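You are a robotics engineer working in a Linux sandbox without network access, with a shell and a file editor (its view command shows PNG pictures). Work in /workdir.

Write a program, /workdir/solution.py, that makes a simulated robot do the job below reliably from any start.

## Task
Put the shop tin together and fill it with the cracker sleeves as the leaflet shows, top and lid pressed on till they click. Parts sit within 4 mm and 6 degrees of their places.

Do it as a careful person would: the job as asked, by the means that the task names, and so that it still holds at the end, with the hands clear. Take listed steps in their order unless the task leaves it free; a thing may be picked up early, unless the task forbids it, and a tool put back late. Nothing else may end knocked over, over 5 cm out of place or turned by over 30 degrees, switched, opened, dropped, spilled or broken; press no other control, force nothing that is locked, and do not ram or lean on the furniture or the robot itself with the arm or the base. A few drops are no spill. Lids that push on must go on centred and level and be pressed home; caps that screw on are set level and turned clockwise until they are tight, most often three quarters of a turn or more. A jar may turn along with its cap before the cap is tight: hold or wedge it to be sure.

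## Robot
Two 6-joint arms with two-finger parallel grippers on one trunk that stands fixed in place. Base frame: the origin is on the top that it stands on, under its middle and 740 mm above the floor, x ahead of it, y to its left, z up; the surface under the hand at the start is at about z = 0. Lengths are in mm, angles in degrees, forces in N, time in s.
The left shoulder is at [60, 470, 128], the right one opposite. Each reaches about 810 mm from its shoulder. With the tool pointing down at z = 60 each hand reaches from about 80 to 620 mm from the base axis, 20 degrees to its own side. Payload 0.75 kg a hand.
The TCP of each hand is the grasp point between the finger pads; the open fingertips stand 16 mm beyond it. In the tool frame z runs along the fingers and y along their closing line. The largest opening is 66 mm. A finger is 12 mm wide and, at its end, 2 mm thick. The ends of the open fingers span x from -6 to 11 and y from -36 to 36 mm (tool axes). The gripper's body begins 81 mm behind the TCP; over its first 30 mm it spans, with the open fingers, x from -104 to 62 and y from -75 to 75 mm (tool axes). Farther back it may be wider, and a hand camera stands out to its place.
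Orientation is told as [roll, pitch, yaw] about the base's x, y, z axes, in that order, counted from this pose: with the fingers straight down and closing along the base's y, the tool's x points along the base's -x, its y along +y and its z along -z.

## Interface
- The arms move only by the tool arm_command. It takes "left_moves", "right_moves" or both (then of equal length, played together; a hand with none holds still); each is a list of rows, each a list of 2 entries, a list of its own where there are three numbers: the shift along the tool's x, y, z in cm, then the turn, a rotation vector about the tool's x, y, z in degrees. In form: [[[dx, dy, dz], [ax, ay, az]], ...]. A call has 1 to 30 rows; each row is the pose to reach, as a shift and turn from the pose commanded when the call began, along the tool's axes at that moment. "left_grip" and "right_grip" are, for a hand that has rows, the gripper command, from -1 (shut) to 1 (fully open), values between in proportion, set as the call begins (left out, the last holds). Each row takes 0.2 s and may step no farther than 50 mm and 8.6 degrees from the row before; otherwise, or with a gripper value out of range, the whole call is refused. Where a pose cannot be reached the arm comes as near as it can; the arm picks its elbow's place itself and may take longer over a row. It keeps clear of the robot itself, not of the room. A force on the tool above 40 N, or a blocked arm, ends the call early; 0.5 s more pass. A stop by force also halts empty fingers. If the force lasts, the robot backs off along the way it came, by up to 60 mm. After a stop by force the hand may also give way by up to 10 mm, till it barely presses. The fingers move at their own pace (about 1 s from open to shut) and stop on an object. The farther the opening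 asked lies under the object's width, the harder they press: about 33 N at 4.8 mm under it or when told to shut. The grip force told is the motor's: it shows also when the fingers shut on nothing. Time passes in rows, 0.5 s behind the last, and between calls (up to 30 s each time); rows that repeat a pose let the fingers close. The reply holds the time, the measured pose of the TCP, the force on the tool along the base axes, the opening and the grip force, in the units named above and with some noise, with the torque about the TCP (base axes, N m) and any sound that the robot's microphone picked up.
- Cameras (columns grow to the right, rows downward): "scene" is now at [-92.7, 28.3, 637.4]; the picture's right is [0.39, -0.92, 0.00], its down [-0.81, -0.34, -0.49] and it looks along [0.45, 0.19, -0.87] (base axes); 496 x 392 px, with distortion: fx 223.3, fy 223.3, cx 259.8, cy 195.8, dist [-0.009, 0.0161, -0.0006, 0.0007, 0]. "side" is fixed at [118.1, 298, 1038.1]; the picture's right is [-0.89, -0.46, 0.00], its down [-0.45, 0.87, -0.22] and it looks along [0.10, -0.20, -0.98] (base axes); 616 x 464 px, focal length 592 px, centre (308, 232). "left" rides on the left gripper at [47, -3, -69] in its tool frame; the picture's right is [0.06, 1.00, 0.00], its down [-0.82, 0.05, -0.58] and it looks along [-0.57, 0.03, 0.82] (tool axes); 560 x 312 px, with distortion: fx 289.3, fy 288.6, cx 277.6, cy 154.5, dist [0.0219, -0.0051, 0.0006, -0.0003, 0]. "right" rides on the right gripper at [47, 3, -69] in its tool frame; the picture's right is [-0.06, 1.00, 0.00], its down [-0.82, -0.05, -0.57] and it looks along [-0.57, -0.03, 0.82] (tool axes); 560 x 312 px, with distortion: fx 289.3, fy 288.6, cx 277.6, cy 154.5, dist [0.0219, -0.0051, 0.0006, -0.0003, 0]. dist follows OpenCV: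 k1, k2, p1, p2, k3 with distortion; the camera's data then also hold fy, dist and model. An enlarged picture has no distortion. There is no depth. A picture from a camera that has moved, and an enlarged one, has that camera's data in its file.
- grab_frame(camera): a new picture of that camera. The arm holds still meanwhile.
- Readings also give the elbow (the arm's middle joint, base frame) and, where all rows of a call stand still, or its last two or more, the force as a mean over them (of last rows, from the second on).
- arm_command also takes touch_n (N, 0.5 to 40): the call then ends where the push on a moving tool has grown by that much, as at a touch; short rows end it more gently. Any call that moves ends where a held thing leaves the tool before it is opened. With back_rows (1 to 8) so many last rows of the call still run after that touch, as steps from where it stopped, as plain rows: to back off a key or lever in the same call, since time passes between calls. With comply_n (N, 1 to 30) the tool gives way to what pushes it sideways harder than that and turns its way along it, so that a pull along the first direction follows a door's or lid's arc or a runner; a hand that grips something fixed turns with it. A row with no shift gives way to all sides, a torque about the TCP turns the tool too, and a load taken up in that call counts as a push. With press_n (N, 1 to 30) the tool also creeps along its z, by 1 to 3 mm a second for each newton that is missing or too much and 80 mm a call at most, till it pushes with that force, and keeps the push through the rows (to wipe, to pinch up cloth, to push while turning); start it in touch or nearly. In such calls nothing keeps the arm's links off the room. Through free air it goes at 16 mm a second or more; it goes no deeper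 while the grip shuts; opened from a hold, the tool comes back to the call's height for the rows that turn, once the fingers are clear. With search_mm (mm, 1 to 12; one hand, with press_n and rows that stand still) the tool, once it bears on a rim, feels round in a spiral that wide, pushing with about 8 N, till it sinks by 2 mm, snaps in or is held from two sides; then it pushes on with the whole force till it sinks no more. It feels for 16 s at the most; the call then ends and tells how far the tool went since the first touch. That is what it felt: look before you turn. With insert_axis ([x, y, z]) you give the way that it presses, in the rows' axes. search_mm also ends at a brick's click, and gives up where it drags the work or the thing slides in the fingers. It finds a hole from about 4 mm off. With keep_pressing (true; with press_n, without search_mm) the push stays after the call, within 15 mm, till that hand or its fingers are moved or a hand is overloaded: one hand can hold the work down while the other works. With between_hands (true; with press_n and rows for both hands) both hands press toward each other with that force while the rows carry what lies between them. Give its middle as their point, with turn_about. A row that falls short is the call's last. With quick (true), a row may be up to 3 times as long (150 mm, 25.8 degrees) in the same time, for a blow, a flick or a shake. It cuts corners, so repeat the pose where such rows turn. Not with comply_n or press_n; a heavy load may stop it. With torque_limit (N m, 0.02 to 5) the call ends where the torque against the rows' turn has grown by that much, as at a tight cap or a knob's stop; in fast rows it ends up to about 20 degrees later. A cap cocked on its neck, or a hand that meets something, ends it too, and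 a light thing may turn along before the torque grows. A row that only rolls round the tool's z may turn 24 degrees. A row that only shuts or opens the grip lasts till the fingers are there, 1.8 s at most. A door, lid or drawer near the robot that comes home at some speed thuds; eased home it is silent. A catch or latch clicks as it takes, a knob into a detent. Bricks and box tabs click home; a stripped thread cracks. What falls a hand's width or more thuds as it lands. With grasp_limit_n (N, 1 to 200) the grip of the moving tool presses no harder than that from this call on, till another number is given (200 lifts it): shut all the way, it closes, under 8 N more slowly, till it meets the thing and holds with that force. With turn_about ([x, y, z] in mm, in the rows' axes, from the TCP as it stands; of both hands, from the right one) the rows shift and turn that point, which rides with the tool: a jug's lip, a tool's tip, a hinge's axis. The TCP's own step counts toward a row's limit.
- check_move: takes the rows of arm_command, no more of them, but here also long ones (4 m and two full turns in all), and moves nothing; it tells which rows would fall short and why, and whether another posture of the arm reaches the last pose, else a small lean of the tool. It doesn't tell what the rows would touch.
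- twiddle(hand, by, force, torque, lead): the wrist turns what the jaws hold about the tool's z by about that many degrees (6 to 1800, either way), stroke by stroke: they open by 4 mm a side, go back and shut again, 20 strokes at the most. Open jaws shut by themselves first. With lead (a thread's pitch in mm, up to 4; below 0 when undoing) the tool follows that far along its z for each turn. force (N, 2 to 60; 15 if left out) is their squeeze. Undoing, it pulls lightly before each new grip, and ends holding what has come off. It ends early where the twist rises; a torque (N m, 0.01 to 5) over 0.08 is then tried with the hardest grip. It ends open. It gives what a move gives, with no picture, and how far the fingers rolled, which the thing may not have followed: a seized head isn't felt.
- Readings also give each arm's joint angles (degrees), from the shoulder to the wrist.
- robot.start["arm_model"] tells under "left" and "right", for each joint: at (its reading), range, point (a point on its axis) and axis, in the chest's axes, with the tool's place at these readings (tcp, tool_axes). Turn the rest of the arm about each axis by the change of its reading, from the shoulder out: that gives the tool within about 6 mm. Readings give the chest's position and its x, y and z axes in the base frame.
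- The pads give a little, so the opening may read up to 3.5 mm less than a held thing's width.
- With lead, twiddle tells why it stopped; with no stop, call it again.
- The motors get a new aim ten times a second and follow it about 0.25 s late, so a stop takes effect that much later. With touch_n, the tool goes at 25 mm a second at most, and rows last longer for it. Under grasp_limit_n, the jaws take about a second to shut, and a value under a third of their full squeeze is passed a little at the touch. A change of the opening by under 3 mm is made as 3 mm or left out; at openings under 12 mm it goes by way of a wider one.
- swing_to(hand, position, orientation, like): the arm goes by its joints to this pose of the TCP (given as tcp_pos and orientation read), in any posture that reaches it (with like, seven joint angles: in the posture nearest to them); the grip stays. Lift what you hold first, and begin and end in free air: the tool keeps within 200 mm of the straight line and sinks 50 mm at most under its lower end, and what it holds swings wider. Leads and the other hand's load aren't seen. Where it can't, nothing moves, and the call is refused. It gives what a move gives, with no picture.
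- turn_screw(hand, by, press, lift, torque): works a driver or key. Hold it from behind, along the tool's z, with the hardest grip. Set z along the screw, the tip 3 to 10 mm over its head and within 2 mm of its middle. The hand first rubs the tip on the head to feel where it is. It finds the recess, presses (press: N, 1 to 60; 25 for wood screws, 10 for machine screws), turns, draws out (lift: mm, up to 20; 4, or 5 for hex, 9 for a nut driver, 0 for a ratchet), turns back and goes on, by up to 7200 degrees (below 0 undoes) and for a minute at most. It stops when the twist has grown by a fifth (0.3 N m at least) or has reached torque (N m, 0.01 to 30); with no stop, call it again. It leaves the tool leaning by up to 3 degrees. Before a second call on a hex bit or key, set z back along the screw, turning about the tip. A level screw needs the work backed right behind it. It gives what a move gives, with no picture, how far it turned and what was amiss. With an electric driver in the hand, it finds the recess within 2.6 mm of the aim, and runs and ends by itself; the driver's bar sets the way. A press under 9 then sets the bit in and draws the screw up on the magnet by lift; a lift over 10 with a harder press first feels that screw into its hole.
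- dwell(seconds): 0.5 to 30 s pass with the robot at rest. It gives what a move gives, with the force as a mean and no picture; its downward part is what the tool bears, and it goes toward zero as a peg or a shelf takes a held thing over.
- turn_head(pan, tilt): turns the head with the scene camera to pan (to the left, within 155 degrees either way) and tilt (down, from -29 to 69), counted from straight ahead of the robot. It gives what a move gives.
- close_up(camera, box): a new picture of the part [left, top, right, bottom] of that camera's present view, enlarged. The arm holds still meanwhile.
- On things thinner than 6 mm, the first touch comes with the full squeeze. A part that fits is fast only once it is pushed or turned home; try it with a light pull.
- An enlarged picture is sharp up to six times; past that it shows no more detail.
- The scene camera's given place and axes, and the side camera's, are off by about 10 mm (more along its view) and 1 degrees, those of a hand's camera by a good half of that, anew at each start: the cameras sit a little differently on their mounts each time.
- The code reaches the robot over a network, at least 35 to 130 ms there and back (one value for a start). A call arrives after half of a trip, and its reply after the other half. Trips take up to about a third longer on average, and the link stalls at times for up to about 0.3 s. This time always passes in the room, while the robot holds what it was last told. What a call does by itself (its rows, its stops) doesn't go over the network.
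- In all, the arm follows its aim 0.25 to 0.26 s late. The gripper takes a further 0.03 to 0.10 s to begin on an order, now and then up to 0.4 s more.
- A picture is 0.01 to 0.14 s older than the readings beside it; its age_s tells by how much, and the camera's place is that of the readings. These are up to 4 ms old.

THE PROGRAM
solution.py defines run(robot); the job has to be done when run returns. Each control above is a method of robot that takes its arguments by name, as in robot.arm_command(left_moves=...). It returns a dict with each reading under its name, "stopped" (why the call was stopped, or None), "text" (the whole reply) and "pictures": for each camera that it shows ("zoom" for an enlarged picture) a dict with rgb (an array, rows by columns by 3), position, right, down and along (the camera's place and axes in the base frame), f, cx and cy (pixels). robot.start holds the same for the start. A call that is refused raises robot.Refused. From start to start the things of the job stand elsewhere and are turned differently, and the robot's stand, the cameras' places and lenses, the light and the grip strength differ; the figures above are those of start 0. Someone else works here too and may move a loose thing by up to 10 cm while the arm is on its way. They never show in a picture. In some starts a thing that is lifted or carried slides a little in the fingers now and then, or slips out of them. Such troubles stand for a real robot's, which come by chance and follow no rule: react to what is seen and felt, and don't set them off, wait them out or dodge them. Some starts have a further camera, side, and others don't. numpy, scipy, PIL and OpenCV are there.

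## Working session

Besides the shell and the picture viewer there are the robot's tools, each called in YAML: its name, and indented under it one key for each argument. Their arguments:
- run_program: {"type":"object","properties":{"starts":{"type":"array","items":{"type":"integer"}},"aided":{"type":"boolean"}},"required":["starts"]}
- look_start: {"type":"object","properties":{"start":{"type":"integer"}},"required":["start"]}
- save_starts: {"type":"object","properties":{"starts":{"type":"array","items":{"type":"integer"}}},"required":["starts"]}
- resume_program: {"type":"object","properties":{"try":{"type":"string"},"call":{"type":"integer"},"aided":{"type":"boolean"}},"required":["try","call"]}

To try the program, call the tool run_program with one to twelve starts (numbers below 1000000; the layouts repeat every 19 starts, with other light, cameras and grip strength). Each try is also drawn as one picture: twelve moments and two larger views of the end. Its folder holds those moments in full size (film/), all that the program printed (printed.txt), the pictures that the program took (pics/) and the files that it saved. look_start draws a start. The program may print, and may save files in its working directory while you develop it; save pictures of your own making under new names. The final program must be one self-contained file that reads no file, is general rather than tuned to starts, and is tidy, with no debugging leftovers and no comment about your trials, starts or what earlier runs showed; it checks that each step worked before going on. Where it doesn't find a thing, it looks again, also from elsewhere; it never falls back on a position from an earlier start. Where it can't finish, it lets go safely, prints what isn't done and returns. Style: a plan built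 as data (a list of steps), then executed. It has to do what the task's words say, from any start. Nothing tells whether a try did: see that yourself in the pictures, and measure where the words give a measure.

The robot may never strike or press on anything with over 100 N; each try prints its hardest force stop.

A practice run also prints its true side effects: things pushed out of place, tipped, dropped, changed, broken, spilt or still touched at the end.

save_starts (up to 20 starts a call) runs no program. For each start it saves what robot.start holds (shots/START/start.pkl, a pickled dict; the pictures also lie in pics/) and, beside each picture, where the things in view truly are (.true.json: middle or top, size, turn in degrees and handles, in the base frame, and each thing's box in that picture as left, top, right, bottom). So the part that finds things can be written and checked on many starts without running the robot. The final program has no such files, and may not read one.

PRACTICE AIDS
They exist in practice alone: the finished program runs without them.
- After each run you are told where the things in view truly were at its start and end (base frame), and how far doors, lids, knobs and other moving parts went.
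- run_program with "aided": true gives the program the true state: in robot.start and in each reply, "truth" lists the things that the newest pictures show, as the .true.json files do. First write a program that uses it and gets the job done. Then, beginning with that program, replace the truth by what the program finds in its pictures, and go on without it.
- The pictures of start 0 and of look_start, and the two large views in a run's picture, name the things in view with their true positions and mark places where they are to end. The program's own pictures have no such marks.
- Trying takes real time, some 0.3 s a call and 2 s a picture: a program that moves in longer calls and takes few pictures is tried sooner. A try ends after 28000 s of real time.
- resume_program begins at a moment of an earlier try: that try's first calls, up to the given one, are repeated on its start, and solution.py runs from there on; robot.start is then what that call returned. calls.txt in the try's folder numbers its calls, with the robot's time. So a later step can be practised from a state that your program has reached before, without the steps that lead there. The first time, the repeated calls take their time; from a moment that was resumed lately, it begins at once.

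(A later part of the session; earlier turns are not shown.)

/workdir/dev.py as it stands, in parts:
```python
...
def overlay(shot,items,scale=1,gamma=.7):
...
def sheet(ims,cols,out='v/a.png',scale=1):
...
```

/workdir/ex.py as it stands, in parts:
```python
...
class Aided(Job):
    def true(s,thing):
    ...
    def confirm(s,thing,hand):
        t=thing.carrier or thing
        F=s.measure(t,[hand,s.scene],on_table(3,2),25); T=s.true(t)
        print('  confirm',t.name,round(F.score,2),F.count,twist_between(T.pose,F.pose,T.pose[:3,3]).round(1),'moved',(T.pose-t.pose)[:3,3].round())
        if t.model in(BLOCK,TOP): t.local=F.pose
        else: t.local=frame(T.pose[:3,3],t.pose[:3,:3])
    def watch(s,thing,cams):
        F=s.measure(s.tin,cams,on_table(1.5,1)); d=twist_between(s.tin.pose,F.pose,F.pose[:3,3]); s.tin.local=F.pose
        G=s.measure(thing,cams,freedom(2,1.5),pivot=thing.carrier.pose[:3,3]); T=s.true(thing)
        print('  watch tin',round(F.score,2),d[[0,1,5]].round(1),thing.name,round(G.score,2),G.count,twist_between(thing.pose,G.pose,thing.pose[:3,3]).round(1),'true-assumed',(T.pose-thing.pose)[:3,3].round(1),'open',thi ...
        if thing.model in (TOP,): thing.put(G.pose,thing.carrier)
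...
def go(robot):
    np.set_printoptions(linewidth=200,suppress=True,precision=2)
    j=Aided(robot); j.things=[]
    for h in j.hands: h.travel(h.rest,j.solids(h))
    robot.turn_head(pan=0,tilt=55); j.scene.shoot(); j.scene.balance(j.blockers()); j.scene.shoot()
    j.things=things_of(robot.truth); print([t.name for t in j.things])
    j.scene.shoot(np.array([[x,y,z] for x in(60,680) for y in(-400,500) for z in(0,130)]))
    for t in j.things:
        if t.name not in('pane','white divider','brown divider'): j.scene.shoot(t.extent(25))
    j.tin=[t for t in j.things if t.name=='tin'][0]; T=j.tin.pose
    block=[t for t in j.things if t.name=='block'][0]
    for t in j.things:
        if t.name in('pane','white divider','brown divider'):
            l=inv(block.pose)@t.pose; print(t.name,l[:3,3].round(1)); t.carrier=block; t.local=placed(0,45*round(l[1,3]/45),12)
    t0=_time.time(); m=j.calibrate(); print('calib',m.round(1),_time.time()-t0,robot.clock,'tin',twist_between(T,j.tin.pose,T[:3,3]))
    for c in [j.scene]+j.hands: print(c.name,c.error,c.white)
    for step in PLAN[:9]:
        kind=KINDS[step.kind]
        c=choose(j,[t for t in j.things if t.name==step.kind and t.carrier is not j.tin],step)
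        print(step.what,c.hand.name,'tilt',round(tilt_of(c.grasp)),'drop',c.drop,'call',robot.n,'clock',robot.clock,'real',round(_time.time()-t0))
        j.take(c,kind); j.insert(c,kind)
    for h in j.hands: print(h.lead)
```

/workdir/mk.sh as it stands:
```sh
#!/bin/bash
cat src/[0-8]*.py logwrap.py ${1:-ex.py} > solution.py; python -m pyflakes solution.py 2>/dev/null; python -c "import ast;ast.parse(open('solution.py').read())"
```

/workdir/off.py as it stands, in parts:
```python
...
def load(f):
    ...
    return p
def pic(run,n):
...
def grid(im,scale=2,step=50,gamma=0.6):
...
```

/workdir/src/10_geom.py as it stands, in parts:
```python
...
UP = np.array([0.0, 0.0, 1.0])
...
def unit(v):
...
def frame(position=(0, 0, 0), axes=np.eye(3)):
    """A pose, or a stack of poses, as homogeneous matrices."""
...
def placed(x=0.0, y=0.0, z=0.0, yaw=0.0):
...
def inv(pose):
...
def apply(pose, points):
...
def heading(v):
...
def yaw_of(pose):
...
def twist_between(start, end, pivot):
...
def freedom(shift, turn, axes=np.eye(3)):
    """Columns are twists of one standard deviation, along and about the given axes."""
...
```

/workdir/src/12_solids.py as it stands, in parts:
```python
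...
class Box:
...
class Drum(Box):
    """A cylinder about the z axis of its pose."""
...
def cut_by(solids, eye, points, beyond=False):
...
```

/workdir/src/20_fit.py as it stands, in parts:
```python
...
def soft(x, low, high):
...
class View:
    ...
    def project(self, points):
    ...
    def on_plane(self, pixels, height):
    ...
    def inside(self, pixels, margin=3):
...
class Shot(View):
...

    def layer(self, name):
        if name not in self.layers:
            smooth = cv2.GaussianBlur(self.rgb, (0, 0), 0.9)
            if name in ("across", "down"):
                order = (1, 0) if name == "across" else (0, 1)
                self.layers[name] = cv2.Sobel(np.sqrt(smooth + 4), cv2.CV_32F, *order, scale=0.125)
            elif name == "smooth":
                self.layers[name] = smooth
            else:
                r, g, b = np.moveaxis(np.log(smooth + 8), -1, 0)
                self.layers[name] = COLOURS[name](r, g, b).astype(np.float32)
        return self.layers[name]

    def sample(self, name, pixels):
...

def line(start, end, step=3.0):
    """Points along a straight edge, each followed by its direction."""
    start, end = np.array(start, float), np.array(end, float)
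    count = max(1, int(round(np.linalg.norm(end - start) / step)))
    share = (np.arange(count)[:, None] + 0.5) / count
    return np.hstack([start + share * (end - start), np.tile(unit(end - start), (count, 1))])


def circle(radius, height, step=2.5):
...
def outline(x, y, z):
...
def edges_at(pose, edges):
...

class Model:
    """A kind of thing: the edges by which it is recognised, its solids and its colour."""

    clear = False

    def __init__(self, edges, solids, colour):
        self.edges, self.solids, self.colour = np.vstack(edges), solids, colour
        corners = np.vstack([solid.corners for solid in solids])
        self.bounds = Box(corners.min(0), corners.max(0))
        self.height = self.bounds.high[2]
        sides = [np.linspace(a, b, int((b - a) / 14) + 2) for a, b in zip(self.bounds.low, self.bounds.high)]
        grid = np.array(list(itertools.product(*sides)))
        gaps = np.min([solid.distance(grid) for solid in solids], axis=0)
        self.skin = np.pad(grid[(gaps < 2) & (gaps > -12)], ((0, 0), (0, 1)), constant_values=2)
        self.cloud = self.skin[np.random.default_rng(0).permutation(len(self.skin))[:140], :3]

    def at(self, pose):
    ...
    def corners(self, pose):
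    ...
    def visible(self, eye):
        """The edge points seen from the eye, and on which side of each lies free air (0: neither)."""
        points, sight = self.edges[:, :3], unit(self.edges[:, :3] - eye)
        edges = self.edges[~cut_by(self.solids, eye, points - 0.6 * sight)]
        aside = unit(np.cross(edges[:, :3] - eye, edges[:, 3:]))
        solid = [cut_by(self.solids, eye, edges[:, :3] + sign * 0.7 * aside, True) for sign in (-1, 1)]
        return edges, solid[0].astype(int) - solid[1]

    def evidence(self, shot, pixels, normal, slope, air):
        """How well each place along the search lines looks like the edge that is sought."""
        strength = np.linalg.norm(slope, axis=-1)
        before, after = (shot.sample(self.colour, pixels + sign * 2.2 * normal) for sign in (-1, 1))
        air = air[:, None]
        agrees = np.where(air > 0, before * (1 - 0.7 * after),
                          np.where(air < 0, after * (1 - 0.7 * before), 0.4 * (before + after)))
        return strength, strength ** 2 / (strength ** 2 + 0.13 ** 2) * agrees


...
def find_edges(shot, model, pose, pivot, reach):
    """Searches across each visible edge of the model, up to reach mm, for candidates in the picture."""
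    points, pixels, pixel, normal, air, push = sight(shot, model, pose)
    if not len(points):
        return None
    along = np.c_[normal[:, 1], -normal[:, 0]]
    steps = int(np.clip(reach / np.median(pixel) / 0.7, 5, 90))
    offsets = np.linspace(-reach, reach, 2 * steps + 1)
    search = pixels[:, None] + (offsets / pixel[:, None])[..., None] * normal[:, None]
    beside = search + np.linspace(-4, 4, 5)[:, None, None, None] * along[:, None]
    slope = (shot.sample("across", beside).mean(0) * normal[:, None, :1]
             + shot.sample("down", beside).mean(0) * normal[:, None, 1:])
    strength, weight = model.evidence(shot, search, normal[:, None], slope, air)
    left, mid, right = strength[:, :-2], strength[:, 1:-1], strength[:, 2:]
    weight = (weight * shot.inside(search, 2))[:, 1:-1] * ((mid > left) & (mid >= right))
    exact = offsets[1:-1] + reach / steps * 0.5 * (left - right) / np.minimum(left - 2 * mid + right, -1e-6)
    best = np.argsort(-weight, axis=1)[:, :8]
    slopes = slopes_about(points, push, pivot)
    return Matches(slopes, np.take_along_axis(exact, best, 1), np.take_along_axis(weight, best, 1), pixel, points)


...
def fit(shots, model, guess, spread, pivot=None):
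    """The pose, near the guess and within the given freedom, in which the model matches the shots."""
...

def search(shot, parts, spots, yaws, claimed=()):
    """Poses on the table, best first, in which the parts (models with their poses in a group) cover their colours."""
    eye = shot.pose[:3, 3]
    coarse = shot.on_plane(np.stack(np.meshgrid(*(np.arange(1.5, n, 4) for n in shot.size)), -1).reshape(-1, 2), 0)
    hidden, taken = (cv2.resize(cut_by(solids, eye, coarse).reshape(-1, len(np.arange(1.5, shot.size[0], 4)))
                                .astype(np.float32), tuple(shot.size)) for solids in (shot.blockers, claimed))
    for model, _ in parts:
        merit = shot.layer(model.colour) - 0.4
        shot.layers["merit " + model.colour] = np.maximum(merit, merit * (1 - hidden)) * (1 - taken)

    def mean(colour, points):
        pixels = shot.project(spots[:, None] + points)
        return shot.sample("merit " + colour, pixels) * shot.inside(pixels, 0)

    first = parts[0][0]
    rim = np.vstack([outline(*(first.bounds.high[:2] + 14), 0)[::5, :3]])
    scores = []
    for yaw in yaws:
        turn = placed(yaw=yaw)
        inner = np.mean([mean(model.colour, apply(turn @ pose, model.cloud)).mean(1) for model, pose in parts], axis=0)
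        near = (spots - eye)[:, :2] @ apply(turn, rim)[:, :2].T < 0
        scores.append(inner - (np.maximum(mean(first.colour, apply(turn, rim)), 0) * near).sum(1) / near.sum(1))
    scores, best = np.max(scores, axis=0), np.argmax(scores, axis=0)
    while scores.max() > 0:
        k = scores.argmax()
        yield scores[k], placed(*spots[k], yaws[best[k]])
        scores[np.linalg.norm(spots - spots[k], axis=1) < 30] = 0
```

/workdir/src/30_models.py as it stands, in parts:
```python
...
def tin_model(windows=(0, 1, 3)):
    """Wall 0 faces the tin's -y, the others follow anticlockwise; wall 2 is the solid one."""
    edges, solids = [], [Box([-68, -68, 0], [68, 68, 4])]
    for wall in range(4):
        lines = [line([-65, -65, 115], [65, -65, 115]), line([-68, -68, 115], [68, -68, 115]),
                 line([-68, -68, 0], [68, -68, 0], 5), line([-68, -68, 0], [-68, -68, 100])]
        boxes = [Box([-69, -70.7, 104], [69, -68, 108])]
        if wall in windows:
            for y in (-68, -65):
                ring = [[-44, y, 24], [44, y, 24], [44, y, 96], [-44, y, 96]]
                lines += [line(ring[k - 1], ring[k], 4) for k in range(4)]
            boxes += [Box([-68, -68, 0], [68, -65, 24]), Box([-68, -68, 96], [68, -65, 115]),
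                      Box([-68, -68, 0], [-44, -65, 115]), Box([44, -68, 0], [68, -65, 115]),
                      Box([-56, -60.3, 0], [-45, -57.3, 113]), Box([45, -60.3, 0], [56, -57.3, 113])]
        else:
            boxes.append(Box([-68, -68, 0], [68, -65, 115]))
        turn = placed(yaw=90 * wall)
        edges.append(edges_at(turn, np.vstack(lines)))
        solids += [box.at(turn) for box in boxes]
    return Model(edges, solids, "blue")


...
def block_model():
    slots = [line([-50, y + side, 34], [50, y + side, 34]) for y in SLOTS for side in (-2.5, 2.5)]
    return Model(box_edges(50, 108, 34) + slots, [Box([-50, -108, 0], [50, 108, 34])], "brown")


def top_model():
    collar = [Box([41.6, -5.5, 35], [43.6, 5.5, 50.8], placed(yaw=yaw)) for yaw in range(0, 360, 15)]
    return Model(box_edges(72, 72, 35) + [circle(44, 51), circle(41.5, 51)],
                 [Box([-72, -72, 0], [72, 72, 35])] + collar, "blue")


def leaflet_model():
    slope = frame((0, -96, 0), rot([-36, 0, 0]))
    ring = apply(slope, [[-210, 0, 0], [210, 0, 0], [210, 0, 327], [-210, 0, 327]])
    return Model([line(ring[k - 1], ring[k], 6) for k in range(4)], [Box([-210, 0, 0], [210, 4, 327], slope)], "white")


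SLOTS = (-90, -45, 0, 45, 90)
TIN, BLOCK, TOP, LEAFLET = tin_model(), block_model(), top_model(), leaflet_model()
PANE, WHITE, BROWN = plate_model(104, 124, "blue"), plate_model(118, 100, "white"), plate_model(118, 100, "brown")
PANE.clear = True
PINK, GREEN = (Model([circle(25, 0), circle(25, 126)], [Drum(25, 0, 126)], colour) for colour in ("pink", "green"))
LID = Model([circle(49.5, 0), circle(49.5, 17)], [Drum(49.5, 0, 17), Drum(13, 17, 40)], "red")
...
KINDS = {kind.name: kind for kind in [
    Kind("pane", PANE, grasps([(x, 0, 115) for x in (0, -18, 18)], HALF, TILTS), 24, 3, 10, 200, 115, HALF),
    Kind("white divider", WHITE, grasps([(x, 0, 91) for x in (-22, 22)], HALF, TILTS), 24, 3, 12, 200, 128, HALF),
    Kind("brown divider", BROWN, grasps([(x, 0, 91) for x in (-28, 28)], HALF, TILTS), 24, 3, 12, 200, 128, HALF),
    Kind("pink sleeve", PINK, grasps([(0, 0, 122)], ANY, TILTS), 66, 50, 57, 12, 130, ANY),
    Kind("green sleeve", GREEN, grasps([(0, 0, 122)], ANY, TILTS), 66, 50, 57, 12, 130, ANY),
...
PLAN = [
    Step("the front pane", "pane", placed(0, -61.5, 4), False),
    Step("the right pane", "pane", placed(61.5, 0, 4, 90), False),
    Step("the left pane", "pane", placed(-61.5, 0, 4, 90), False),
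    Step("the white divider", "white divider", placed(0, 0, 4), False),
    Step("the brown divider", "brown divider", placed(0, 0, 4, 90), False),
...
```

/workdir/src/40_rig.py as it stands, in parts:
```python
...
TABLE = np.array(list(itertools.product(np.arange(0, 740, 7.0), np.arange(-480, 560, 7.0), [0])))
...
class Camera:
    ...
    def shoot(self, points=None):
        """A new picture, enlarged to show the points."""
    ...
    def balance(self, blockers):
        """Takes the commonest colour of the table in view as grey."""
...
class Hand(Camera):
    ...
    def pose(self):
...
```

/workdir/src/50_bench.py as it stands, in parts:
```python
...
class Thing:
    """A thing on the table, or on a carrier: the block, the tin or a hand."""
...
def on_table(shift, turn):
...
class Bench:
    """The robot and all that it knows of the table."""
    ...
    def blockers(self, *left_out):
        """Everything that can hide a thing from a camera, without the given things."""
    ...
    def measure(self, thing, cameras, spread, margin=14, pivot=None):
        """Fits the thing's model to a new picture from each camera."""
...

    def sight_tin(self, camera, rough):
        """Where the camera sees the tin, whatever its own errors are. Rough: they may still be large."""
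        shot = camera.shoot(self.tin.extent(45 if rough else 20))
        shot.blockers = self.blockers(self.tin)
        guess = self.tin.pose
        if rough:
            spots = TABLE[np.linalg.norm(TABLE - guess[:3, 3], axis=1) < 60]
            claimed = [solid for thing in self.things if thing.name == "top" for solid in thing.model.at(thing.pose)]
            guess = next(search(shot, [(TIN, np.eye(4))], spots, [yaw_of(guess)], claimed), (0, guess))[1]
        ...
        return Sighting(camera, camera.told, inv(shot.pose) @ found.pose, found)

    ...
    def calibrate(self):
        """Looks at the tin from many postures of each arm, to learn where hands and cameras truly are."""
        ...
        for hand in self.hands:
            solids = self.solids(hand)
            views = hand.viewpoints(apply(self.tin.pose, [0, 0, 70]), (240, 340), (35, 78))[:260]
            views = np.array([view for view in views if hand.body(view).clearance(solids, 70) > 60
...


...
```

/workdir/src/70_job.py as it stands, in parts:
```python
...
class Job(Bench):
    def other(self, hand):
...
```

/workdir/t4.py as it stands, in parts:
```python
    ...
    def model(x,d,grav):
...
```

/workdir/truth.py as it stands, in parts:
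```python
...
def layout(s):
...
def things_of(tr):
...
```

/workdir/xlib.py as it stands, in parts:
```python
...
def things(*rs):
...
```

run_program:
  starts: [0]
  aided: true

```text
start 0: the program crashed; ended at 10 s after 14 calls; force stops 0; side effects: none; picture: runs/007_start0/film.png
truly, at the start (base frame, mm): blue shop tin middle [310.0, 41.0, 58.0], turned -87.0 degrees; clear pane middle [215.0, 301.0, 74.0], turned -102.0 degrees; clear pane middle [260.0, 292.0, 74.0], turned -102.0 degrees; clear pane middle [304.0, 283.0, 74.0], turned -102.0 degrees; white divider middle [345.0, 274.0, 62.0], turned -102.0 degrees; brown divider middle [390.0, 265.0, 62.0], turned -102.0 degrees; green cracker sleeve middle [143.0, 47.0, 63.0], turned -95.0 degrees; green cracker sleeve middle [438.0, 9.0, 63.0], turned 122.0 degrees; pink cracker sleeve middle [472.0, 139.0, 63.0], turned -81.0 degrees; pink cracker sleeve middle [451.0, -89.0, 63.0], turned -82.0 degrees; blue tin top middle [303.0, -140.0, 26.0], turned 1.0 degrees; red tin lid middle [355.0, 440.0, 20.0], turned -2.0 degrees; slotted block middle [301.0, 283.0, 17.0], turned -102.0 degrees; small green cracker middle [356.0, -285.0, 14.0], turned -20.0 degrees; small green cracker middle [271.0, -285.0, 14.0], turned -90.0 degrees; small green cracker middle [441.0, -285.0, 14.0], turned 50.0 degrees
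truly, at the end (base frame, mm): blue shop tin middle [310.0, 41.0, 58.0], turned -87.0 degrees; clear pane middle [215.0, 301.0, 74.0], turned -102.0 degrees; clear pane middle [260.0, 292.0, 74.0], turned -102.0 degrees; clear pane middle [304.0, 283.0, 74.0], turned -102.0 degrees; white divider middle [345.0, 274.0, 62.0], turned -102.0 degrees; brown divider middle [390.0, 265.0, 62.0], turned -102.0 degrees; green cracker sleeve middle [143.0, 47.0, 63.0], turned -95.0 degrees; green cracker sleeve middle [438.0, 9.0, 63.0], turned 122.0 degrees; pink cracker sleeve middle [472.0, 139.0, 63.0], turned -81.0 degrees; pink cracker sleeve middle [451.0, -89.0, 63.0], turned -82.0 degrees; blue tin top middle [303.0, -140.0, 26.0], turned 1.0 degrees; red tin lid middle [355.0, 440.0, 20.0], turned -2.0 degrees; bamboo post middle [228.0, -508.0, 69.0], turned -90.0 degrees; small yellow cracker middle [271.0, -371.0, 14.0], turned -60.0 degrees; small yellow cracker middle [356.0, -371.0, 14.0], turned 10.0 degrees; post holder middle [228.0, -590.0, 10.0], turned -90.0 degrees
['tin', 'pane', 'pane', 'pane', 'white divider', 'brown divider', 'green sleeve', 'green sleeve', 'pink sleeve', 'pink sleeve', 'top', 'lid']
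Traceback (most recent call last):
  File "solution.py", line 1190, in run
    try: go(robot)
         ~~^^^^^^^
  File "solution.py", line 1202, in go
    block=[t for t in j.things if t.name=='block'][0]
          ~~~~~~~~~~~~~~~~~~~~~~~~~~~~~~~~~~~~~~~~^^^
IndexError: list index out of range
```

```bash
cd /workdir; grep -ho '"name": "[^"]*leaflet[^"]*"' shots/*/pics/*.true.json | sort | uniq -c; cat > d1.py <<'E'
from truth import *
import sys
np.set_printoptions(linewidth=200,suppress=True,precision=2)
GROUP=[(BLOCK,np.eye(4)),(WHITE,placed(0,45,12)),(BROWN,placed(0,90,12))]
ims=[]
for s in map(int,sys.argv[1:]) if sys.argv[1:] else range(19):
    st=pickle.load(open(f'shots/{s}/start.pkl','rb'))
    class R:
        start=st
        def close_up(camera,box): return {'pictures':{'zoom':st['pictures'][camera]}}
    b=Bench(R);T=things_of(layout(s));b.scene.balance(b.blockers());sh=b.scene.shoot();out=[];t0=time.time()
    for name,parts,yaws in [('tin',[(TIN,np.eye(4))],range(0,90,10)),('top',[(TOP,np.eye(4))],range(0,90,10)),('lid',[(LID,np.eye(4))],[0]),('block',GROUP,range(0,360,10)),('leaflet',[(LEAFLET,np.eye(4))],range(-120,-59,6))]+[('pink sleeve',[(PINK,np.eye(4))],[0]),('green sleeve',[(GREEN,np.eye(4))],[0])]*2:
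        sh.blockers=b.blockers();m=parts[0][0]
        sp=TABLE[sh.sample(m.colour,sh.project(TABLE+[0,0,m.height/2]))>-1]
        if len(yaws)>1: sp=sp[(np.rint(sp[:,:2]/7)%2==[0,1]).all(1)]
        c=list(itertools.islice(search(sh,parts,sp,list(yaws),[x for t in b.things if t.model.colour==m.colour for x in t.model.at(t.pose)]),3))
        if not c: out.append(name[:3]+' none');continue
        b.things.append(Thing(name,m,c[0][1]));tt=[np.linalg.norm((t.pose-c[0][1])[:2,3]) for t in T if t.name==name]
        out.append('%s %.2f %s'%(name[:3],c[0][0],'%3d'%min(tt) if tt else '  ?'))
    print(s,' | '.join(out),'%.0fs'%(time.time()-t0))
    sh.blockers=[];ims.append(overlay(sh,[(t.model,t.pose) for t in b.things])[20:290,60:460])
sheet(ims,4)
E
python d1.py
```

```text
     32 "name": "tin leaflet"
0 tin 0.52  11 | top 0.20  11 | lid 0.24   4 | blo 0.10 386 | lea 0.13   ? | pin 0.30  11 | gre 0.06  81 | pin 0.12   8 | gre 0.01  87 12s
1 tin 0.47   6 | top 0.27  12 | lid 0.25  13 | blo 0.06 204 | lea 0.15   ? | pin 0.29   1 | gre 0.04  31 | pin 0.27  10 | gre 0.01  16 9s
2 tin 0.44  10 | top 0.11  14 | lid 0.28  25 | blo 0.09 437 | lea 0.18   ? | pin 0.28   3 | gre 0.03  19 | pin 0.23  14 | gre none 11s
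3 tin 0.50   7 | top 0.25   1 | lid 0.29   2 | blo 0.07 670 | lea 0.16   ? | pin 0.22   4 | gre 0.14  41 | pin 0.19   2 | gre 0.11  33 14s
4 tin 0.55  16 | top 0.21  19 | lid 0.33  24 | blo 0.14 456 | lea 0.14  25 | pin 0.18  17 | gre 0.22  44 | pin 0.02  78 | gre 0.14  59 13s
5 tin 0.53   8 | top 0.21  12 | lid 0.31  21 | blo 0.10 512 | lea 0.15  24 | pin 0.21  22 | gre 0.05  46 | pin 0.08  22 | gre 0.00  81 12s
6 tin 0.49   7 | top 0.22   6 | lid 0.32   9 | blo 0.07 370 | lea 0.12  89 | pin 0.31  10 | gre 0.02  15 | pin 0.27  12 | gre 0.00  15 12s
7 tin 0.48  29 | top 0.18  29 | lid 0.30  22 | blo 0.14 721 | lea 0.11   5 | pin 0.24  31 | gre 0.02  67 | pin 0.19  31 | gre none 11s
8 tin 0.54  15 | top 0.28  18 | lid 0.33  11 | blo 0.11 217 | lea 0.21   ? | pin 0.21  16 | gre 0.08   5 | pin 0.05  31 | gre 0.02   5 12s
9 tin 0.51   5 | top 0.13 287 | lid 0.28   9 | blo 0.07 392 | lea 0.15   ? | pin 0.05  73 | gre 0.01  15 | pin 0.01  88 | gre 0.00  15 10s
10 tin 0.50  14 | top 0.25  14 | lid 0.31  15 | blo 0.09 505 | lea 0.06   ? | pin 0.34  18 | gre 0.08  70 | pin 0.20  56 | gre 0.02  86 11s
11 tin 0.45   9 | top 0.17  11 | lid 0.28  10 | blo 0.09 508 | lea 0.14   ? | pin 0.31   9 | gre 0.17   8 | pin 0.14  41 | gre 0.11  21 11s
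12 tin 0.50  17 | top 0.22  26 | lid 0.31  15 | blo 0.11 428 | lea 0.15   7 | pin 0.29   8 | gre 0.12  74 | pin 0.26  51 | gre 0.03 100 9s
13 tin 0.45  22 | top 0.11  18 | lid 0.30  17 | blo 0.07 354 | lea 0.20   ? | pin 0.28  22 | gre 0.09  47 | pin 0.13  39 | gre 0.01  72 10s
14 tin 0.53  21 | top 0.18  23 | lid 0.25  15 | blo 0.10 456 | lea 0.11   ? | pin 0.32  40 | gre 0.14  22 | pin 0.27  32 | gre 0.05  31 9s
15 tin 0.51  10 | top 0.24   9 | lid 0.32  12 | blo 0.09 465 | lea 0.20  41 | pin 0.25  14 | gre 0.07   1 | pin 0.19  18 | gre 0.06  45 10s
16 tin 0.49   7 | top 0.20  13 | lid 0.29  14 | blo 0.16   ? | lea 0.18  39 | pin 0.30  12 | gre 0.00  35 | pin 0.28   6 | gre none 11s
17 tin 0.52   8 | top 0.20   8 | lid 0.28  12 | blo 0.06 411 | lea 0.10  96 | pin 0.20  33 | gre none | pin 0.19   4 | gre none 11s
18 tin 0.55  10 | top 0.25   6 | lid 0.29  17 | blo 0.16 460 | lea 0.20   ? | pin 0.35  10 | gre none | pin 0.30  28 | gre none 11s
```

```bash
cd /workdir; cat > d2.py <<'E'
from truth import *
import matplotlib;matplotlib.use('Agg');import matplotlib.pyplot as plt
P={};
for s in range(19):
    st=pickle.load(open(f'shots/{s}/start.pkl','rb'))
    class R:
        start=st
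        def close_up(camera,box): return {'pictures':{'zoom':st['pictures'][camera]}}
    b=Bench(R);T=things_of(layout(s));b.scene.balance(b.blockers());sh=b.scene.shoot();b.things=T
    tin=[t for t in T if t.name=='tin'][0];F=fit([sh],TIN,tin.pose,freedom(10,1.2),sh.pose[:3,3]);sh.pose=tin.pose@inv(F.pose)@sh.pose
    for t in T:
        m=t.model;pts={'pink sleeve':[[0,0,z] for z in range(10,80,4)],'green sleeve':[[0,0,z] for z in range(10,80,4)],'lid':[[30*np.cos(a),30*np.sin(a),17] for a in range(6)],'top':[[i*55,j*55,35] for i in(-1,1) for j in(-1,1)],'tin':TIN.cloud[:20]*.8,
          'block':[[x,y,34] for x in(-30,0,30) for y in(-100,-68,-22,20)]+[[0,-108,17]],'white divider':[[x,0,z] for x in(-30,30) for z in(40,60,80)],'brown divider':[[x,0,z] for x in(-30,30) for z in(70,85)],'leaflet':LEAFLET.cloud[:30]*[.9,.9,.9]}.get(t.name)
        if pts is None: continue
        p=apply(t.pose,pts);p=p[~cut_by(b.blockers(t),sh.pose[:3,3],p)]
        if len(p): P.setdefault(t.name,[]).append(np.log(sh.sample('smooth',sh.project(p))+8))
    p=TABLE[(TABLE[:,0]<480)&(abs(TABLE[:,1])<330)][::150];p=p[~cut_by(b.blockers(),sh.pose[:3,3],p)];P.setdefault('table',[]).append(np.log(sh.sample('smooth',sh.project(p))+8))
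f,a=plt.subplots(1,2,figsize=(16,8))
for (n,v),c in zip(P.items(),['b','k','brown','g','m','c','r','orange','gray','y']):
    v=np.vstack(v);a[0].plot(v[:,0]-v[:,1],v[:,2]-v[:,1],'.',ms=3,color=c,label=n);a[1].plot(v[:,0]-v[:,2],v[:,1],'.',ms=3,color=c)
a[0].legend();a[0].set_xlabel('r-g');a[0].set_ylabel('b-g');a[1].set_xlabel('r-b');a[1].set_ylabel('g');a[0].grid();a[1].grid();plt.tight_layout();plt.savefig('v/a.png',dpi=85)
E
python d2.py 2>&1 | tail -3
```

```text
    import matplotlib;matplotlib.use('Agg');import matplotlib.pyplot as plt
    ^^^^^^^^^^^^^^^^^
ModuleNotFoundError: No module named 'matplotlib'
```

```bash
cd /workdir; cat >> dev.py <<'E'
def scatter(sets,xr,yr,size=640,step=.25,labels=True):
    im=np.full((size,size,3),255,np.uint8);px=lambda x,y:(int((x-xr[0])/(xr[1]-xr[0])*size),int((yr[1]-y)/(yr[1]-yr[0])*size))
    for x in np.arange(np.ceil(xr[0]/step)*step,xr[1],step): cv2.line(im,px(x,yr[0]),px(x,yr[1]),(220,220,220));cv2.putText(im,'%g'%round(x,3),(px(x,0)[0]+1,size-4),0,.35,(0,0,0))
    for y in np.arange(np.ceil(yr[0]/step)*step,yr[1],step): cv2.line(im,px(xr[0],y),px(xr[1],y),(220,220,220));cv2.putText(im,'%g'%round(y,3),(1,px(0,y)[1]-1),0,.35,(0,0,0))
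    for k,(n,x,y,c) in enumerate(sets):
        for a,b in zip(x,y): cv2.circle(im,px(a,b),1,c,-1)
        if labels: cv2.putText(im,n,(size-130,14+14*k),0,.45,c)
    return im
E
python - <<'E'
s=open('d2.py').read().replace("import matplotlib;matplotlib.use('Agg');import matplotlib.pyplot as plt\n","")
s=s[:s.index('f,a=plt')]+'''C={'tin':(0,0,255),'top':(0,160,255),'white divider':(0,0,0),'brown divider':(120,60,0),'green sleeve':(0,170,0),'pink sleeve':(255,0,255),'lid':(255,0,0),'block':(255,150,0),'table':(140,140,140),'leaflet':(0,200,180)}
V={n:np.vstack(v) for n,v in P.items()}
sheet([scatter([(n,v[:,0]-v[:,1],v[:,2]-v[:,1],C[n]) for n,v in V.items()],(-1,1.5),(-1,1)),scatter([(n,v[:,0]-v[:,2],v[:,1],C[n]) for n,v in V.items()],(-1.5,1.5),(3,5.6))],2)
'''
open('d2.py','w').write(s)
E
python d2.py 2>&1 | tail -3
```

```text
(no output)
```

View /workdir/v/a.png

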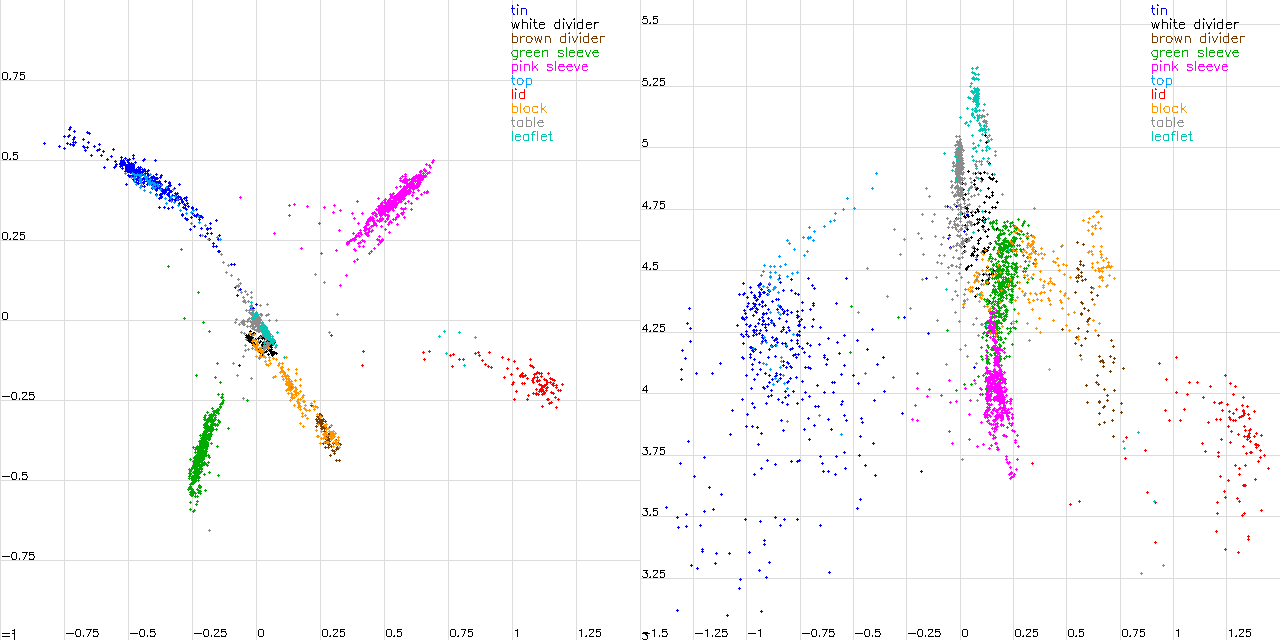

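```bash
cd /workdir; ls runs/007_start0/pics/*.png | tr '\n' ' '; python - <<'E'
from dev import *
ims=[(255*(pic(7,n)['rgb']/255.)**.8).astype(np.uint8) for n in (7,9,10,11)]
print([i.shape for i in ims])
sheet([ims[0],np.hstack([i[:388,:] for i in ims[1:3]] if ims[1].shape[0]==ims[2].shape[0] else ims[1:2])],2)
E
```

```text
runs/007_start0/pics/000_left.png runs/007_start0/pics/000_right.png runs/007_start0/pics/000_scene.png runs/007_start0/pics/000_side.png runs/007_start0/pics/005_zoom.png runs/007_start0/pics/006_zoom.png runs/007_start0/pics/007_zoom.png runs/007_start0/pics/008_zoom.png runs/007_start0/pics/009_zoom.png runs/007_start0/pics/010_zoom.png runs/007_start0/pics/011_zoom.png runs/007_start0/pics/012_zoom.png runs/007_start0/pics/013_zoom.png runs/007_start0/pics/014_zoom.png runs/007_start0/pics/015_zoom.png [(388, 496, 3), (388, 496, 3), (388, 496, 3), (388, 496, 3)]
```

```bash
cd /workdir; python - <<'E'
from dev import *
ims=[(255*(pic(7,n)['rgb']/255.)**.8).astype(np.uint8) for n in (8,10,11,12)]
sheet(ims,2)
E
```

```text
(no output)
```

View /workdir/v/a.png

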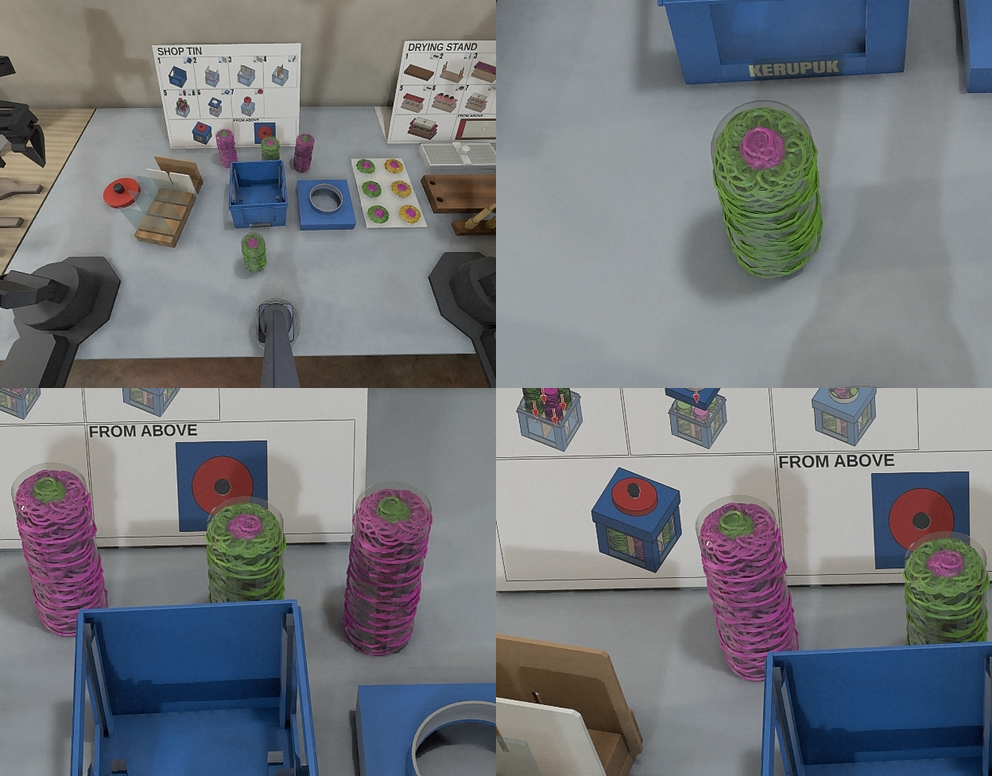

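```bash
cd /workdir; python - <<'E'
s=open('src/20_fit.py').read()
a=s.index('    def layer(self, name):');b=s.index('def line(')
s=s[:a]+'''    def layer(self, name, grain=0):
        """A derived picture: smoothed, a colour's mask, that mask with gaps of a grain filled, or a slope."""
        if (name, grain) not in self.layers:
            if name == "smooth":
                layer = cv2.GaussianBlur(self.rgb, (0, 0), 0.9)
            elif name == "tone":
                layer = np.sqrt(self.layer("smooth") + 4)
            elif isinstance(name, tuple):
                layer = cv2.Sobel(self.layer(name[0], grain), cv2.CV_32F, *name[1:], scale=0.125)
            elif grain:
                disc = cv2.getStructuringElement(cv2.MORPH_ELLIPSE, (2 * grain + 1,) * 2)
                layer = cv2.GaussianBlur(cv2.morphologyEx(self.layer(name), cv2.MORPH_CLOSE, disc), (0, 0), grain / 4)
            else:
                layer = likeness(np.log(self.layer("smooth") + 8), name).astype(np.float32)
            self.layers[name, grain] = layer
        return self.layers[name, grain]

    def sample(self, name, pixels, grain=0):
        return sample(self.layer(name, grain), pixels)

    def slope(self, name, pixels, normal, grain=0):
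        """A layer's change per pixel across edges with the given normals, as a mean along them."""
        beside = pixels + np.linspace(-4, 4, 5)[:, None, None, None] * normal[..., ::-1] * [1, -1]
        across, down = (np.atleast_3d(self.sample((name, *order), beside, grain).mean(0)) for order in ((1, 0), (0, 1)))
        return across * normal[..., :1] + down * normal[..., 1:]


def sample(layer, pixels):
    flat = pixels.reshape(-1, pixels.shape[-2], 2).astype(np.float32)
    values = cv2.remap(layer, flat[..., 0], flat[..., 1], cv2.INTER_LINEAR, borderMode=cv2.BORDER_REPLICATE)
    return values.reshape(pixels.shape[:-1] + values.shape[2:])


# The tint of each material: the logarithms of red and of blue over green, with the table as grey.
TINTS = {"blue": (-0.42, 0.42), "red": (1.0, -0.18), "pink": (0.5, 0.34), "green": (-0.19, -0.38),
         "brown": (0.17, -0.24)}


def likeness(logs, colour):
    """How much each pixel looks like the material."""
    tint = logs[..., [0, 2]] - logs[..., [1]]
    if colour == "white":
        return soft(logs[..., 1], 4.92, 5.04) * soft(-np.linalg.norm(tint - [0.04, -0.04], axis=-1), -0.2, -0.1)
    wanted = np.array(TINTS[colour])
    return soft(tint @ wanted / (wanted @ wanted), 0.22, 0.55) * soft(unit(tint) @ unit(wanted), 0.84, 0.94)


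'''+s[b:]
a=s.index('    def evidence');b=s.index('Sight = ')
s=s[:a]+'''    def evidence(self, shot, pixels, normal, air, scale):
        """The strength of the edge at each place along the search lines, and how well it suits this thing."""
        strength = np.linalg.norm(shot.slope("tone", pixels, normal), axis=-1)
        before, after = (shot.sample(self.colour, pixels + sign * 2.2 * normal) for sign in (-1, 1))
        agrees = np.where(air > 0, before * (1 - 0.7 * after),
                          np.where(air < 0, after * (1 - 0.7 * before), 0.4 * (before + after)))
        return strength, saturated(strength, 0.13) * agrees


def saturated(value, half):
    return value ** 2 / (value ** 2 + half ** 2)


class Sleeve(Model):
    """A stack of ragged crackers in clear film, known by the outline of its colour."""

    def __init__(self, colour):
        super().__init__([circle(24, 3), circle(23, 118)], [Drum(25, 0, 126)], colour)
        self.stack = [Drum(24.5, 2, 119)]

    def visible(self, eye):
        beside = heading(eye) + np.array([-1, 1]) * np.degrees(np.arccos(min(24.5 / np.hypot(*eye[:2]), 1)))
        flanks = [edges_at(placed(yaw=yaw), line([24.5, 0, 4], [24.5, 0, 116])) for yaw in beside]
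        edges, air = rim_of(np.vstack([self.edges] + flanks), self.stack, eye, 2.5, np.inf)
        return edges[air != 0], air[air != 0]

    def evidence(self, shot, pixels, normal, air, scale):
        grain = int(np.clip(3.5 / scale, 2, 14))
        strength = np.maximum(-air * shot.slope(self.colour, pixels, normal, grain)[..., 0], 0)
        return strength, saturated(strength * (grain / 4 + 0.8), 0.12)


'''+s[b:]
a=s.index('        points, sight = self.edges');b=s.index('    def evidence')
s=s[:a]+'''        return rim_of(self.edges, self.solids, eye, 0.7, 0.6)

'''+s[b:]
s=s.replace('''class Model:''','''def rim_of(edges, solids, eye, width, depth):
    """The edge points that lie no deeper than given behind the solids, and on which side free air is."""
    if np.isfinite(depth):
        edges = edges[~cut_by(solids, eye, edges[:, :3] - depth * unit(edges[:, :3] - eye))]
    aside = unit(np.cross(edges[:, :3] - eye, edges[:, 3:]))
    solid = [cut_by(solids, eye, edges[:, :3] + sign * width * aside, True) for sign in (-1, 1)]
    return edges, solid[0].astype(int) - solid[1]


class Model:''')
a=s.index('    beside = search + np.linspace');b=s.index('    left, mid, right')
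s=s[:a]+'    strength, weight = model.evidence(shot, search, normal[:, None], air[:, None], np.median(pixel))\n'+s[b:]
s=s.replace("    along = np.c_[normal[:, 1], -normal[:, 0]]\n","")
s=s.replace("self.cloud = self.skin[np.random.default_rng(0).permutation(len(self.skin))[:140], :3]","""middle = self.bounds.corners.mean(0)
        self.cloud = middle + 0.88 * (np.random.default_rng(0).permutation(self.skin)[:140, :3] - middle)""")
a=s.index('def search(')
s=s[:a]+'''def search(shot, parts, spots, yaws, claimed=()):
    """Poses on the table, best first, in which the parts (models with their places in a group) cover their colours.

    What lies behind a blocker doesn't count against a pose; what a claimed solid covers doesn't count at all.
    """
    eye, first = shot.pose[:3, 3], parts[0][0]
    coarse = np.stack(np.meshgrid(*(np.arange(1.5, n, 4) for n in shot.size)), -1)
    floor = shot.on_plane(coarse.reshape(-1, 2), 0)
    hidden, taken = (cv2.resize(np.float32(cut_by(solids, eye, floor)).reshape(coarse.shape[:2]), tuple(shot.size))
                     for solids in (shot.blockers, claimed))
    merit = shot.layer(first.colour, 2) - 0.4
    merit = np.maximum(merit, merit * (1 - hidden)) * (1 - cv2.dilate(taken, np.ones((5, 5))))
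    cloud = np.vstack([apply(pose, model.cloud) for model, pose in parts])
    rim = outline(*(first.bounds.high[:2] + 14), 0)[::5, :3]

    def merits(points):
        pixels = shot.project(spots[:, None] + points)
        return sample(merit, pixels) * shot.inside(pixels, 0)

    spots = spots[sample(cv2.blur(np.maximum(merit, 0), (21, 21)), shot.project(spots + cloud.mean(0) * UP)) > 0.02]
    if not len(spots):
        return
    scores = []
    for yaw in yaws:
        inner, outer = (apply(placed(yaw=yaw), points) for points in (cloud, rim))
        near = (spots - eye)[:, :2] @ outer[:, :2].T < 0
        scores.append(merits(inner).mean(1) - (np.maximum(merits(outer), 0) * near).sum(1) / near.sum(1))
    scores, best = np.max(scores, axis=0), np.argmax(scores, axis=0)
    while scores.max() > 0:
        k = scores.argmax()
        yield scores[k], placed(*spots[k], yaws[best[k]])
        scores[np.linalg.norm(spots - spots[k], axis=1) < 30] = 0

'''
open('src/20_fit.py','w').write(s)
s=open('src/30_models.py').read()
s=s.replace('''PINK, GREEN = (Model([circle(25, 0), circle(25, 126)], [Drum(25, 0, 126)], colour) for colour in ("pink", "green"))''','PINK, GREEN = Sleeve("pink"), Sleeve("green")')
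open('src/30_models.py','w').write(s)
s=open('d1.py').read()
s=s.replace("(WHITE,placed(0,45,12)),","").replace("        sp=TABLE[sh.sample(m.colour,sh.project(TABLE+[0,0,m.height/2]))>-1]\n","        sp=TABLE\n")
open('d1.py','w').write(s)
E
python d1.py
```

```text
0 tin 0.58  11 | top 0.31  11 | lid 0.57   4 | blo 0.49   9 | lea 0.22   ? | pin 0.51  15 | gre 0.46   5 | pin 0.50  11 | gre 0.26  52 3s
1 tin 0.53   6 | top 0.42  12 | lid 0.54  17 | blo 0.36 654 | lea 0.20   ? | pin 0.54   6 | gre 0.51  13 | pin 0.49   4 | gre 0.41   4 2s
2 tin 0.47  12 | top 0.22   6 | lid 0.53  19 | blo 0.43  17 | lea 0.30   ? | pin 0.49   4 | gre 0.52   6 | pin 0.39  10 | gre 0.50  16 2s
3 tin 0.53  21 | top 0.33   1 | lid 0.59   2 | blo 0.48   3 | lea 0.23   ? | pin 0.52  12 | gre 0.53   9 | pin 0.40  17 | gre 0.52   8 2s
4 tin 0.60  16 | top 0.28  39 | lid 0.57  24 | blo 0.37 591 | lea 0.25  50 | pin 0.40  17 | gre 0.54  24 | pin 0.12 134 | gre 0.52  23 3s
5 tin 0.57   8 | top 0.28  12 | lid 0.52  12 | blo 0.42 687 | lea 0.16  19 | pin 0.54  22 | gre 0.51   9 | pin 0.40  14 | gre 0.47  12 2s
6 tin 0.59  19 | top 0.33  14 | lid 0.55   8 | blo 0.54 548 | lea 0.23  33 | pin 0.55  26 | gre 0.53  20 | pin 0.47   9 | gre 0.18   8 4s
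7 tin 0.53  30 | top 0.34  15 | lid 0.56  21 | blo 0.38  26 | lea 0.19  23 | pin 0.53  48 | gre 0.52  31 | pin 0.48  21 | gre 0.49  27 4s
8 tin 0.60  15 | top 0.40  23 | lid 0.53  11 | blo 0.35  19 | lea 0.28   ? | pin 0.53   9 | gre 0.53   7 | pin 0.18  22 | gre 0.47   4 3s
9 tin 0.57   5 | top 0.19   1 | lid 0.55   9 | blo 0.40  17 | lea 0.22   ? | pin 0.47  10 | gre 0.51   8 | pin 0.20  41 | gre 0.29  20 3s
10 tin 0.59   5 | top 0.32  14 | lid 0.59  15 | blo 0.35 639 | lea 0.08   ? | pin 0.52  20 | gre 0.53  13 | pin 0.39  21 | gre 0.30  29 2s
11 tin 0.55   5 | top 0.30  11 | lid 0.55   4 | blo 0.37  20 | lea 0.28   ? | pin 0.54  28 | gre 0.53  20 | pin 0.33   6 | gre 0.51  14 2s
12 tin 0.54   4 | top 0.30  13 | lid 0.52  15 | blo 0.34 637 | lea 0.17  13 | pin 0.54   8 | gre 0.49  25 | pin 0.47  21 | gre 0.46  16 2s
13 tin 0.51  36 | top 0.22  18 | lid 0.56  24 | blo 0.41 555 | lea 0.31   ? | pin 0.55  22 | gre 0.52  33 | pin 0.38   7 | gre 0.34  26 3s
14 tin 0.60  21 | top 0.28  23 | lid 0.50  15 | blo 0.34 593 | lea 0.21   ? | pin 0.55  30 | gre 0.51  29 | pin 0.53  36 | gre 0.45  19 2s
15 tin 0.59  10 | top 0.34   9 | lid 0.52  12 | blo 0.52  20 | lea 0.28  23 | pin 0.50   7 | gre 0.45  11 | pin 0.46  15 | gre 0.44   9 2s
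16 tin 0.59   7 | top 0.25  12 | lid 0.51  14 | blo 0.52   ? | lea 0.23  30 | pin 0.54  12 | gre 0.52  14 | pin 0.53  13 | gre 0.33  18 2s
17 tin 0.57   8 | top 0.27   8 | lid 0.53  18 | blo 0.34 663 | lea 0.19  57 | pin 0.47  12 | gre 0.51  24 | pin 0.32  19 | gre 0.35  30 3s
18 tin 0.60  10 | top 0.31   6 | lid 0.50  11 | blo 0.30 536 | lea 0.34   ? | pin 0.55   8 | gre 0.48   7 | pin 0.54   7 | gre 0.13  17 2s
```

```bash
cd /workdir; python - <<'E'
s=open('src/20_fit.py').read()
s=s.replace("scores.append(merits(inner).mean(1) - (np.maximum(merits(outer), 0) * near).sum(1) / near.sum(1))","scores.append(merits(inner).mean(1) - 1.5 * (np.maximum(merits(outer), 0) * near).sum(1) / near.sum(1))")
s=s.replace("np.linalg.norm(spots - spots[k], axis=1) < 30]","np.linalg.norm(spots - spots[k], axis=1) < first.bounds.high[:2].mean()]")
open('src/20_fit.py','w').write(s)
s=open('src/50_bench.py').read()
s=s.replace('''    def sight_tin(self''','''    def find(self, thing, camera, shot, spots=TABLE, tries=5):
        """Searches the shot for a thing on the table and checks each candidate enlarged. Tells if it is there."""
        model, before = thing.model, thing.local
        shot.blockers = self.blockers(thing, *self.riders(thing))
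        claimed = [solid for other in self.things if other is not thing and other.model.colour == model.colour
                   and other.carrier is not thing for solid in other.model.at(other.pose)]
        parts = [(model, np.eye(4))] + [(rider.model, rider.local) for rider in self.riders(thing)
                                        if rider.model.colour == model.colour]
        best = (model.enough, before)
        for merit, guess in itertools.islice(search(shot, parts, spots, model.yaws, claimed), tries):
            thing.local = guess
            thing.local = self.measure(thing, [camera], on_table(8, 6 * (len(model.yaws) > 1)), 35).pose
            found = self.measure(thing, [camera], on_table(2, 2 * (len(model.yaws) > 1)))
            print("   cand", thing.name, round(merit, 2), round(found.score, 2), found.count, found.pose[:2, 3].round(), round(yaw_of(found.pose)))
            if found.count > 25 and found.score + merit > best[0]:
                best = (found.score + merit, found.pose)
            if best[0] > model.enough + 0.3:
                break
        thing.local = best[1]
        return best[1] is not before

    def riders(self, thing):
        return [other for other in self.things if other.carrier is thing]

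    def sight_tin(self''')
s=s.replace("            solids = self.solids(hand)\n            views","            solids = self.solids(hand) + [Box([0, -700, 0], [900, 700, 130])]\n            views")
open('src/50_bench.py','w').write(s)
s=open('src/20_fit.py').read()
s=s.replace('''    def __init__(self, edges, solids, colour):
        self.edges, self.solids, self.colour = np.vstack(edges), solids, colour
''','''    def __init__(self, edges, solids, colour, yaws=(0,), enough=0.55):
        self.edges, self.solids, self.colour = np.vstack(edges), solids, colour
        self.yaws, self.enough = yaws, enough
''')
open('src/20_fit.py','w').write(s)
s=open('src/30_models.py').read()
s=s.replace('Model(edges, solids, "blue")','Model(edges, solids, "blue", range(0, 90, 9))').replace('34])], "brown")','34])], "brown", range(0, 360, 9))').replace('+ collar, "blue")','+ collar, "blue", range(0, 90, 9))').replace('slope)], "white")','slope)], "white",\n                 range(-120, -59, 6), 0.25)')
open('src/30_models.py','w').write(s)
s=open('ex.py').read()
a=s.index("    robot.turn_head");b=s.index("    for step in PLAN")
s=s[:a]+'''    robot.turn_head(pan=0,tilt=55); j.scene.balance(j.blockers())
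    area=np.array([[x,y,z] for x in(100,700) for y in(-380,480) for z in(0,130)])
    sh=j.scene.shoot(area)
    def get(name,m):
        t=Thing(name,m,np.eye(4)); j.things.append(t)
        if name=='block': j.things+=[Thing(n,KINDS[n].model,placed(0,y,12),t) for n,y in zip(['pane']*3+['white divider','brown divider'],SLOTS)]
        ok=j.find(t,j.scene,sh); T=j.true(t)
        print('find',name,ok,twist_between(T.pose,t.pose,T.pose[:3,3]).round(1) if T else t.pose[:3,3]); return t
    j.tin=get('tin',TIN); get('leaflet',LEAFLET)
    base=j.tin.pose; R=[]
    for k in range(4):
        j.tin.local=base@placed(yaw=90*k); R.append(j.measure(j.tin,[j.scene],freedom(3,1)).score)
    print('turns',np.round(R,2)); j.tin.local=base@placed(yaw=90*np.argmax(R))
    T=j.true(j.tin).pose
    t0=_time.time(); m=j.calibrate(); print('calib',m.round(1),_time.time()-t0,robot.clock,'tin',twist_between(T,j.tin.pose,T[:3,3]))
    for c in [j.scene]+j.hands: print(c.name,c.error,c.white)
    sh=j.scene.shoot(area)
    for name,m in [('top',TOP),('lid',LID),('block',BLOCK)]+[('pink sleeve',PINK),('green sleeve',GREEN)]*2: get(name,m)
'''+s[b:]
s=s.replace("twist_between(T.pose,F.pose,T.pose[:3,3]).round(1),'moved',(T.pose-t.pose)[:3,3].round())","twist_between(t.pose,F.pose,t.pose[:3,3]).round(1),'true-fit',(T.pose-F.pose)[:3,3].round(1) if T else None)")
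s=s.replace("        if t.model in(BLOCK,TOP): t.local=F.pose\n        else: t.local=frame(T.pose[:3,3],t.pose[:3,:3])\n","        t.local=F.pose\n").replace("on_table(3,2),25","on_table(3,2*(len(t.model.yaws)>1)),25").replace("(T.pose-thing.pose)[:3,3].round(1),'open'","(T.pose-thing.pose)[:3,3].round(1) if T else None,'open'")
open('ex.py','w').write(s)
E
./mk.sh
```

```text
(no output)
```

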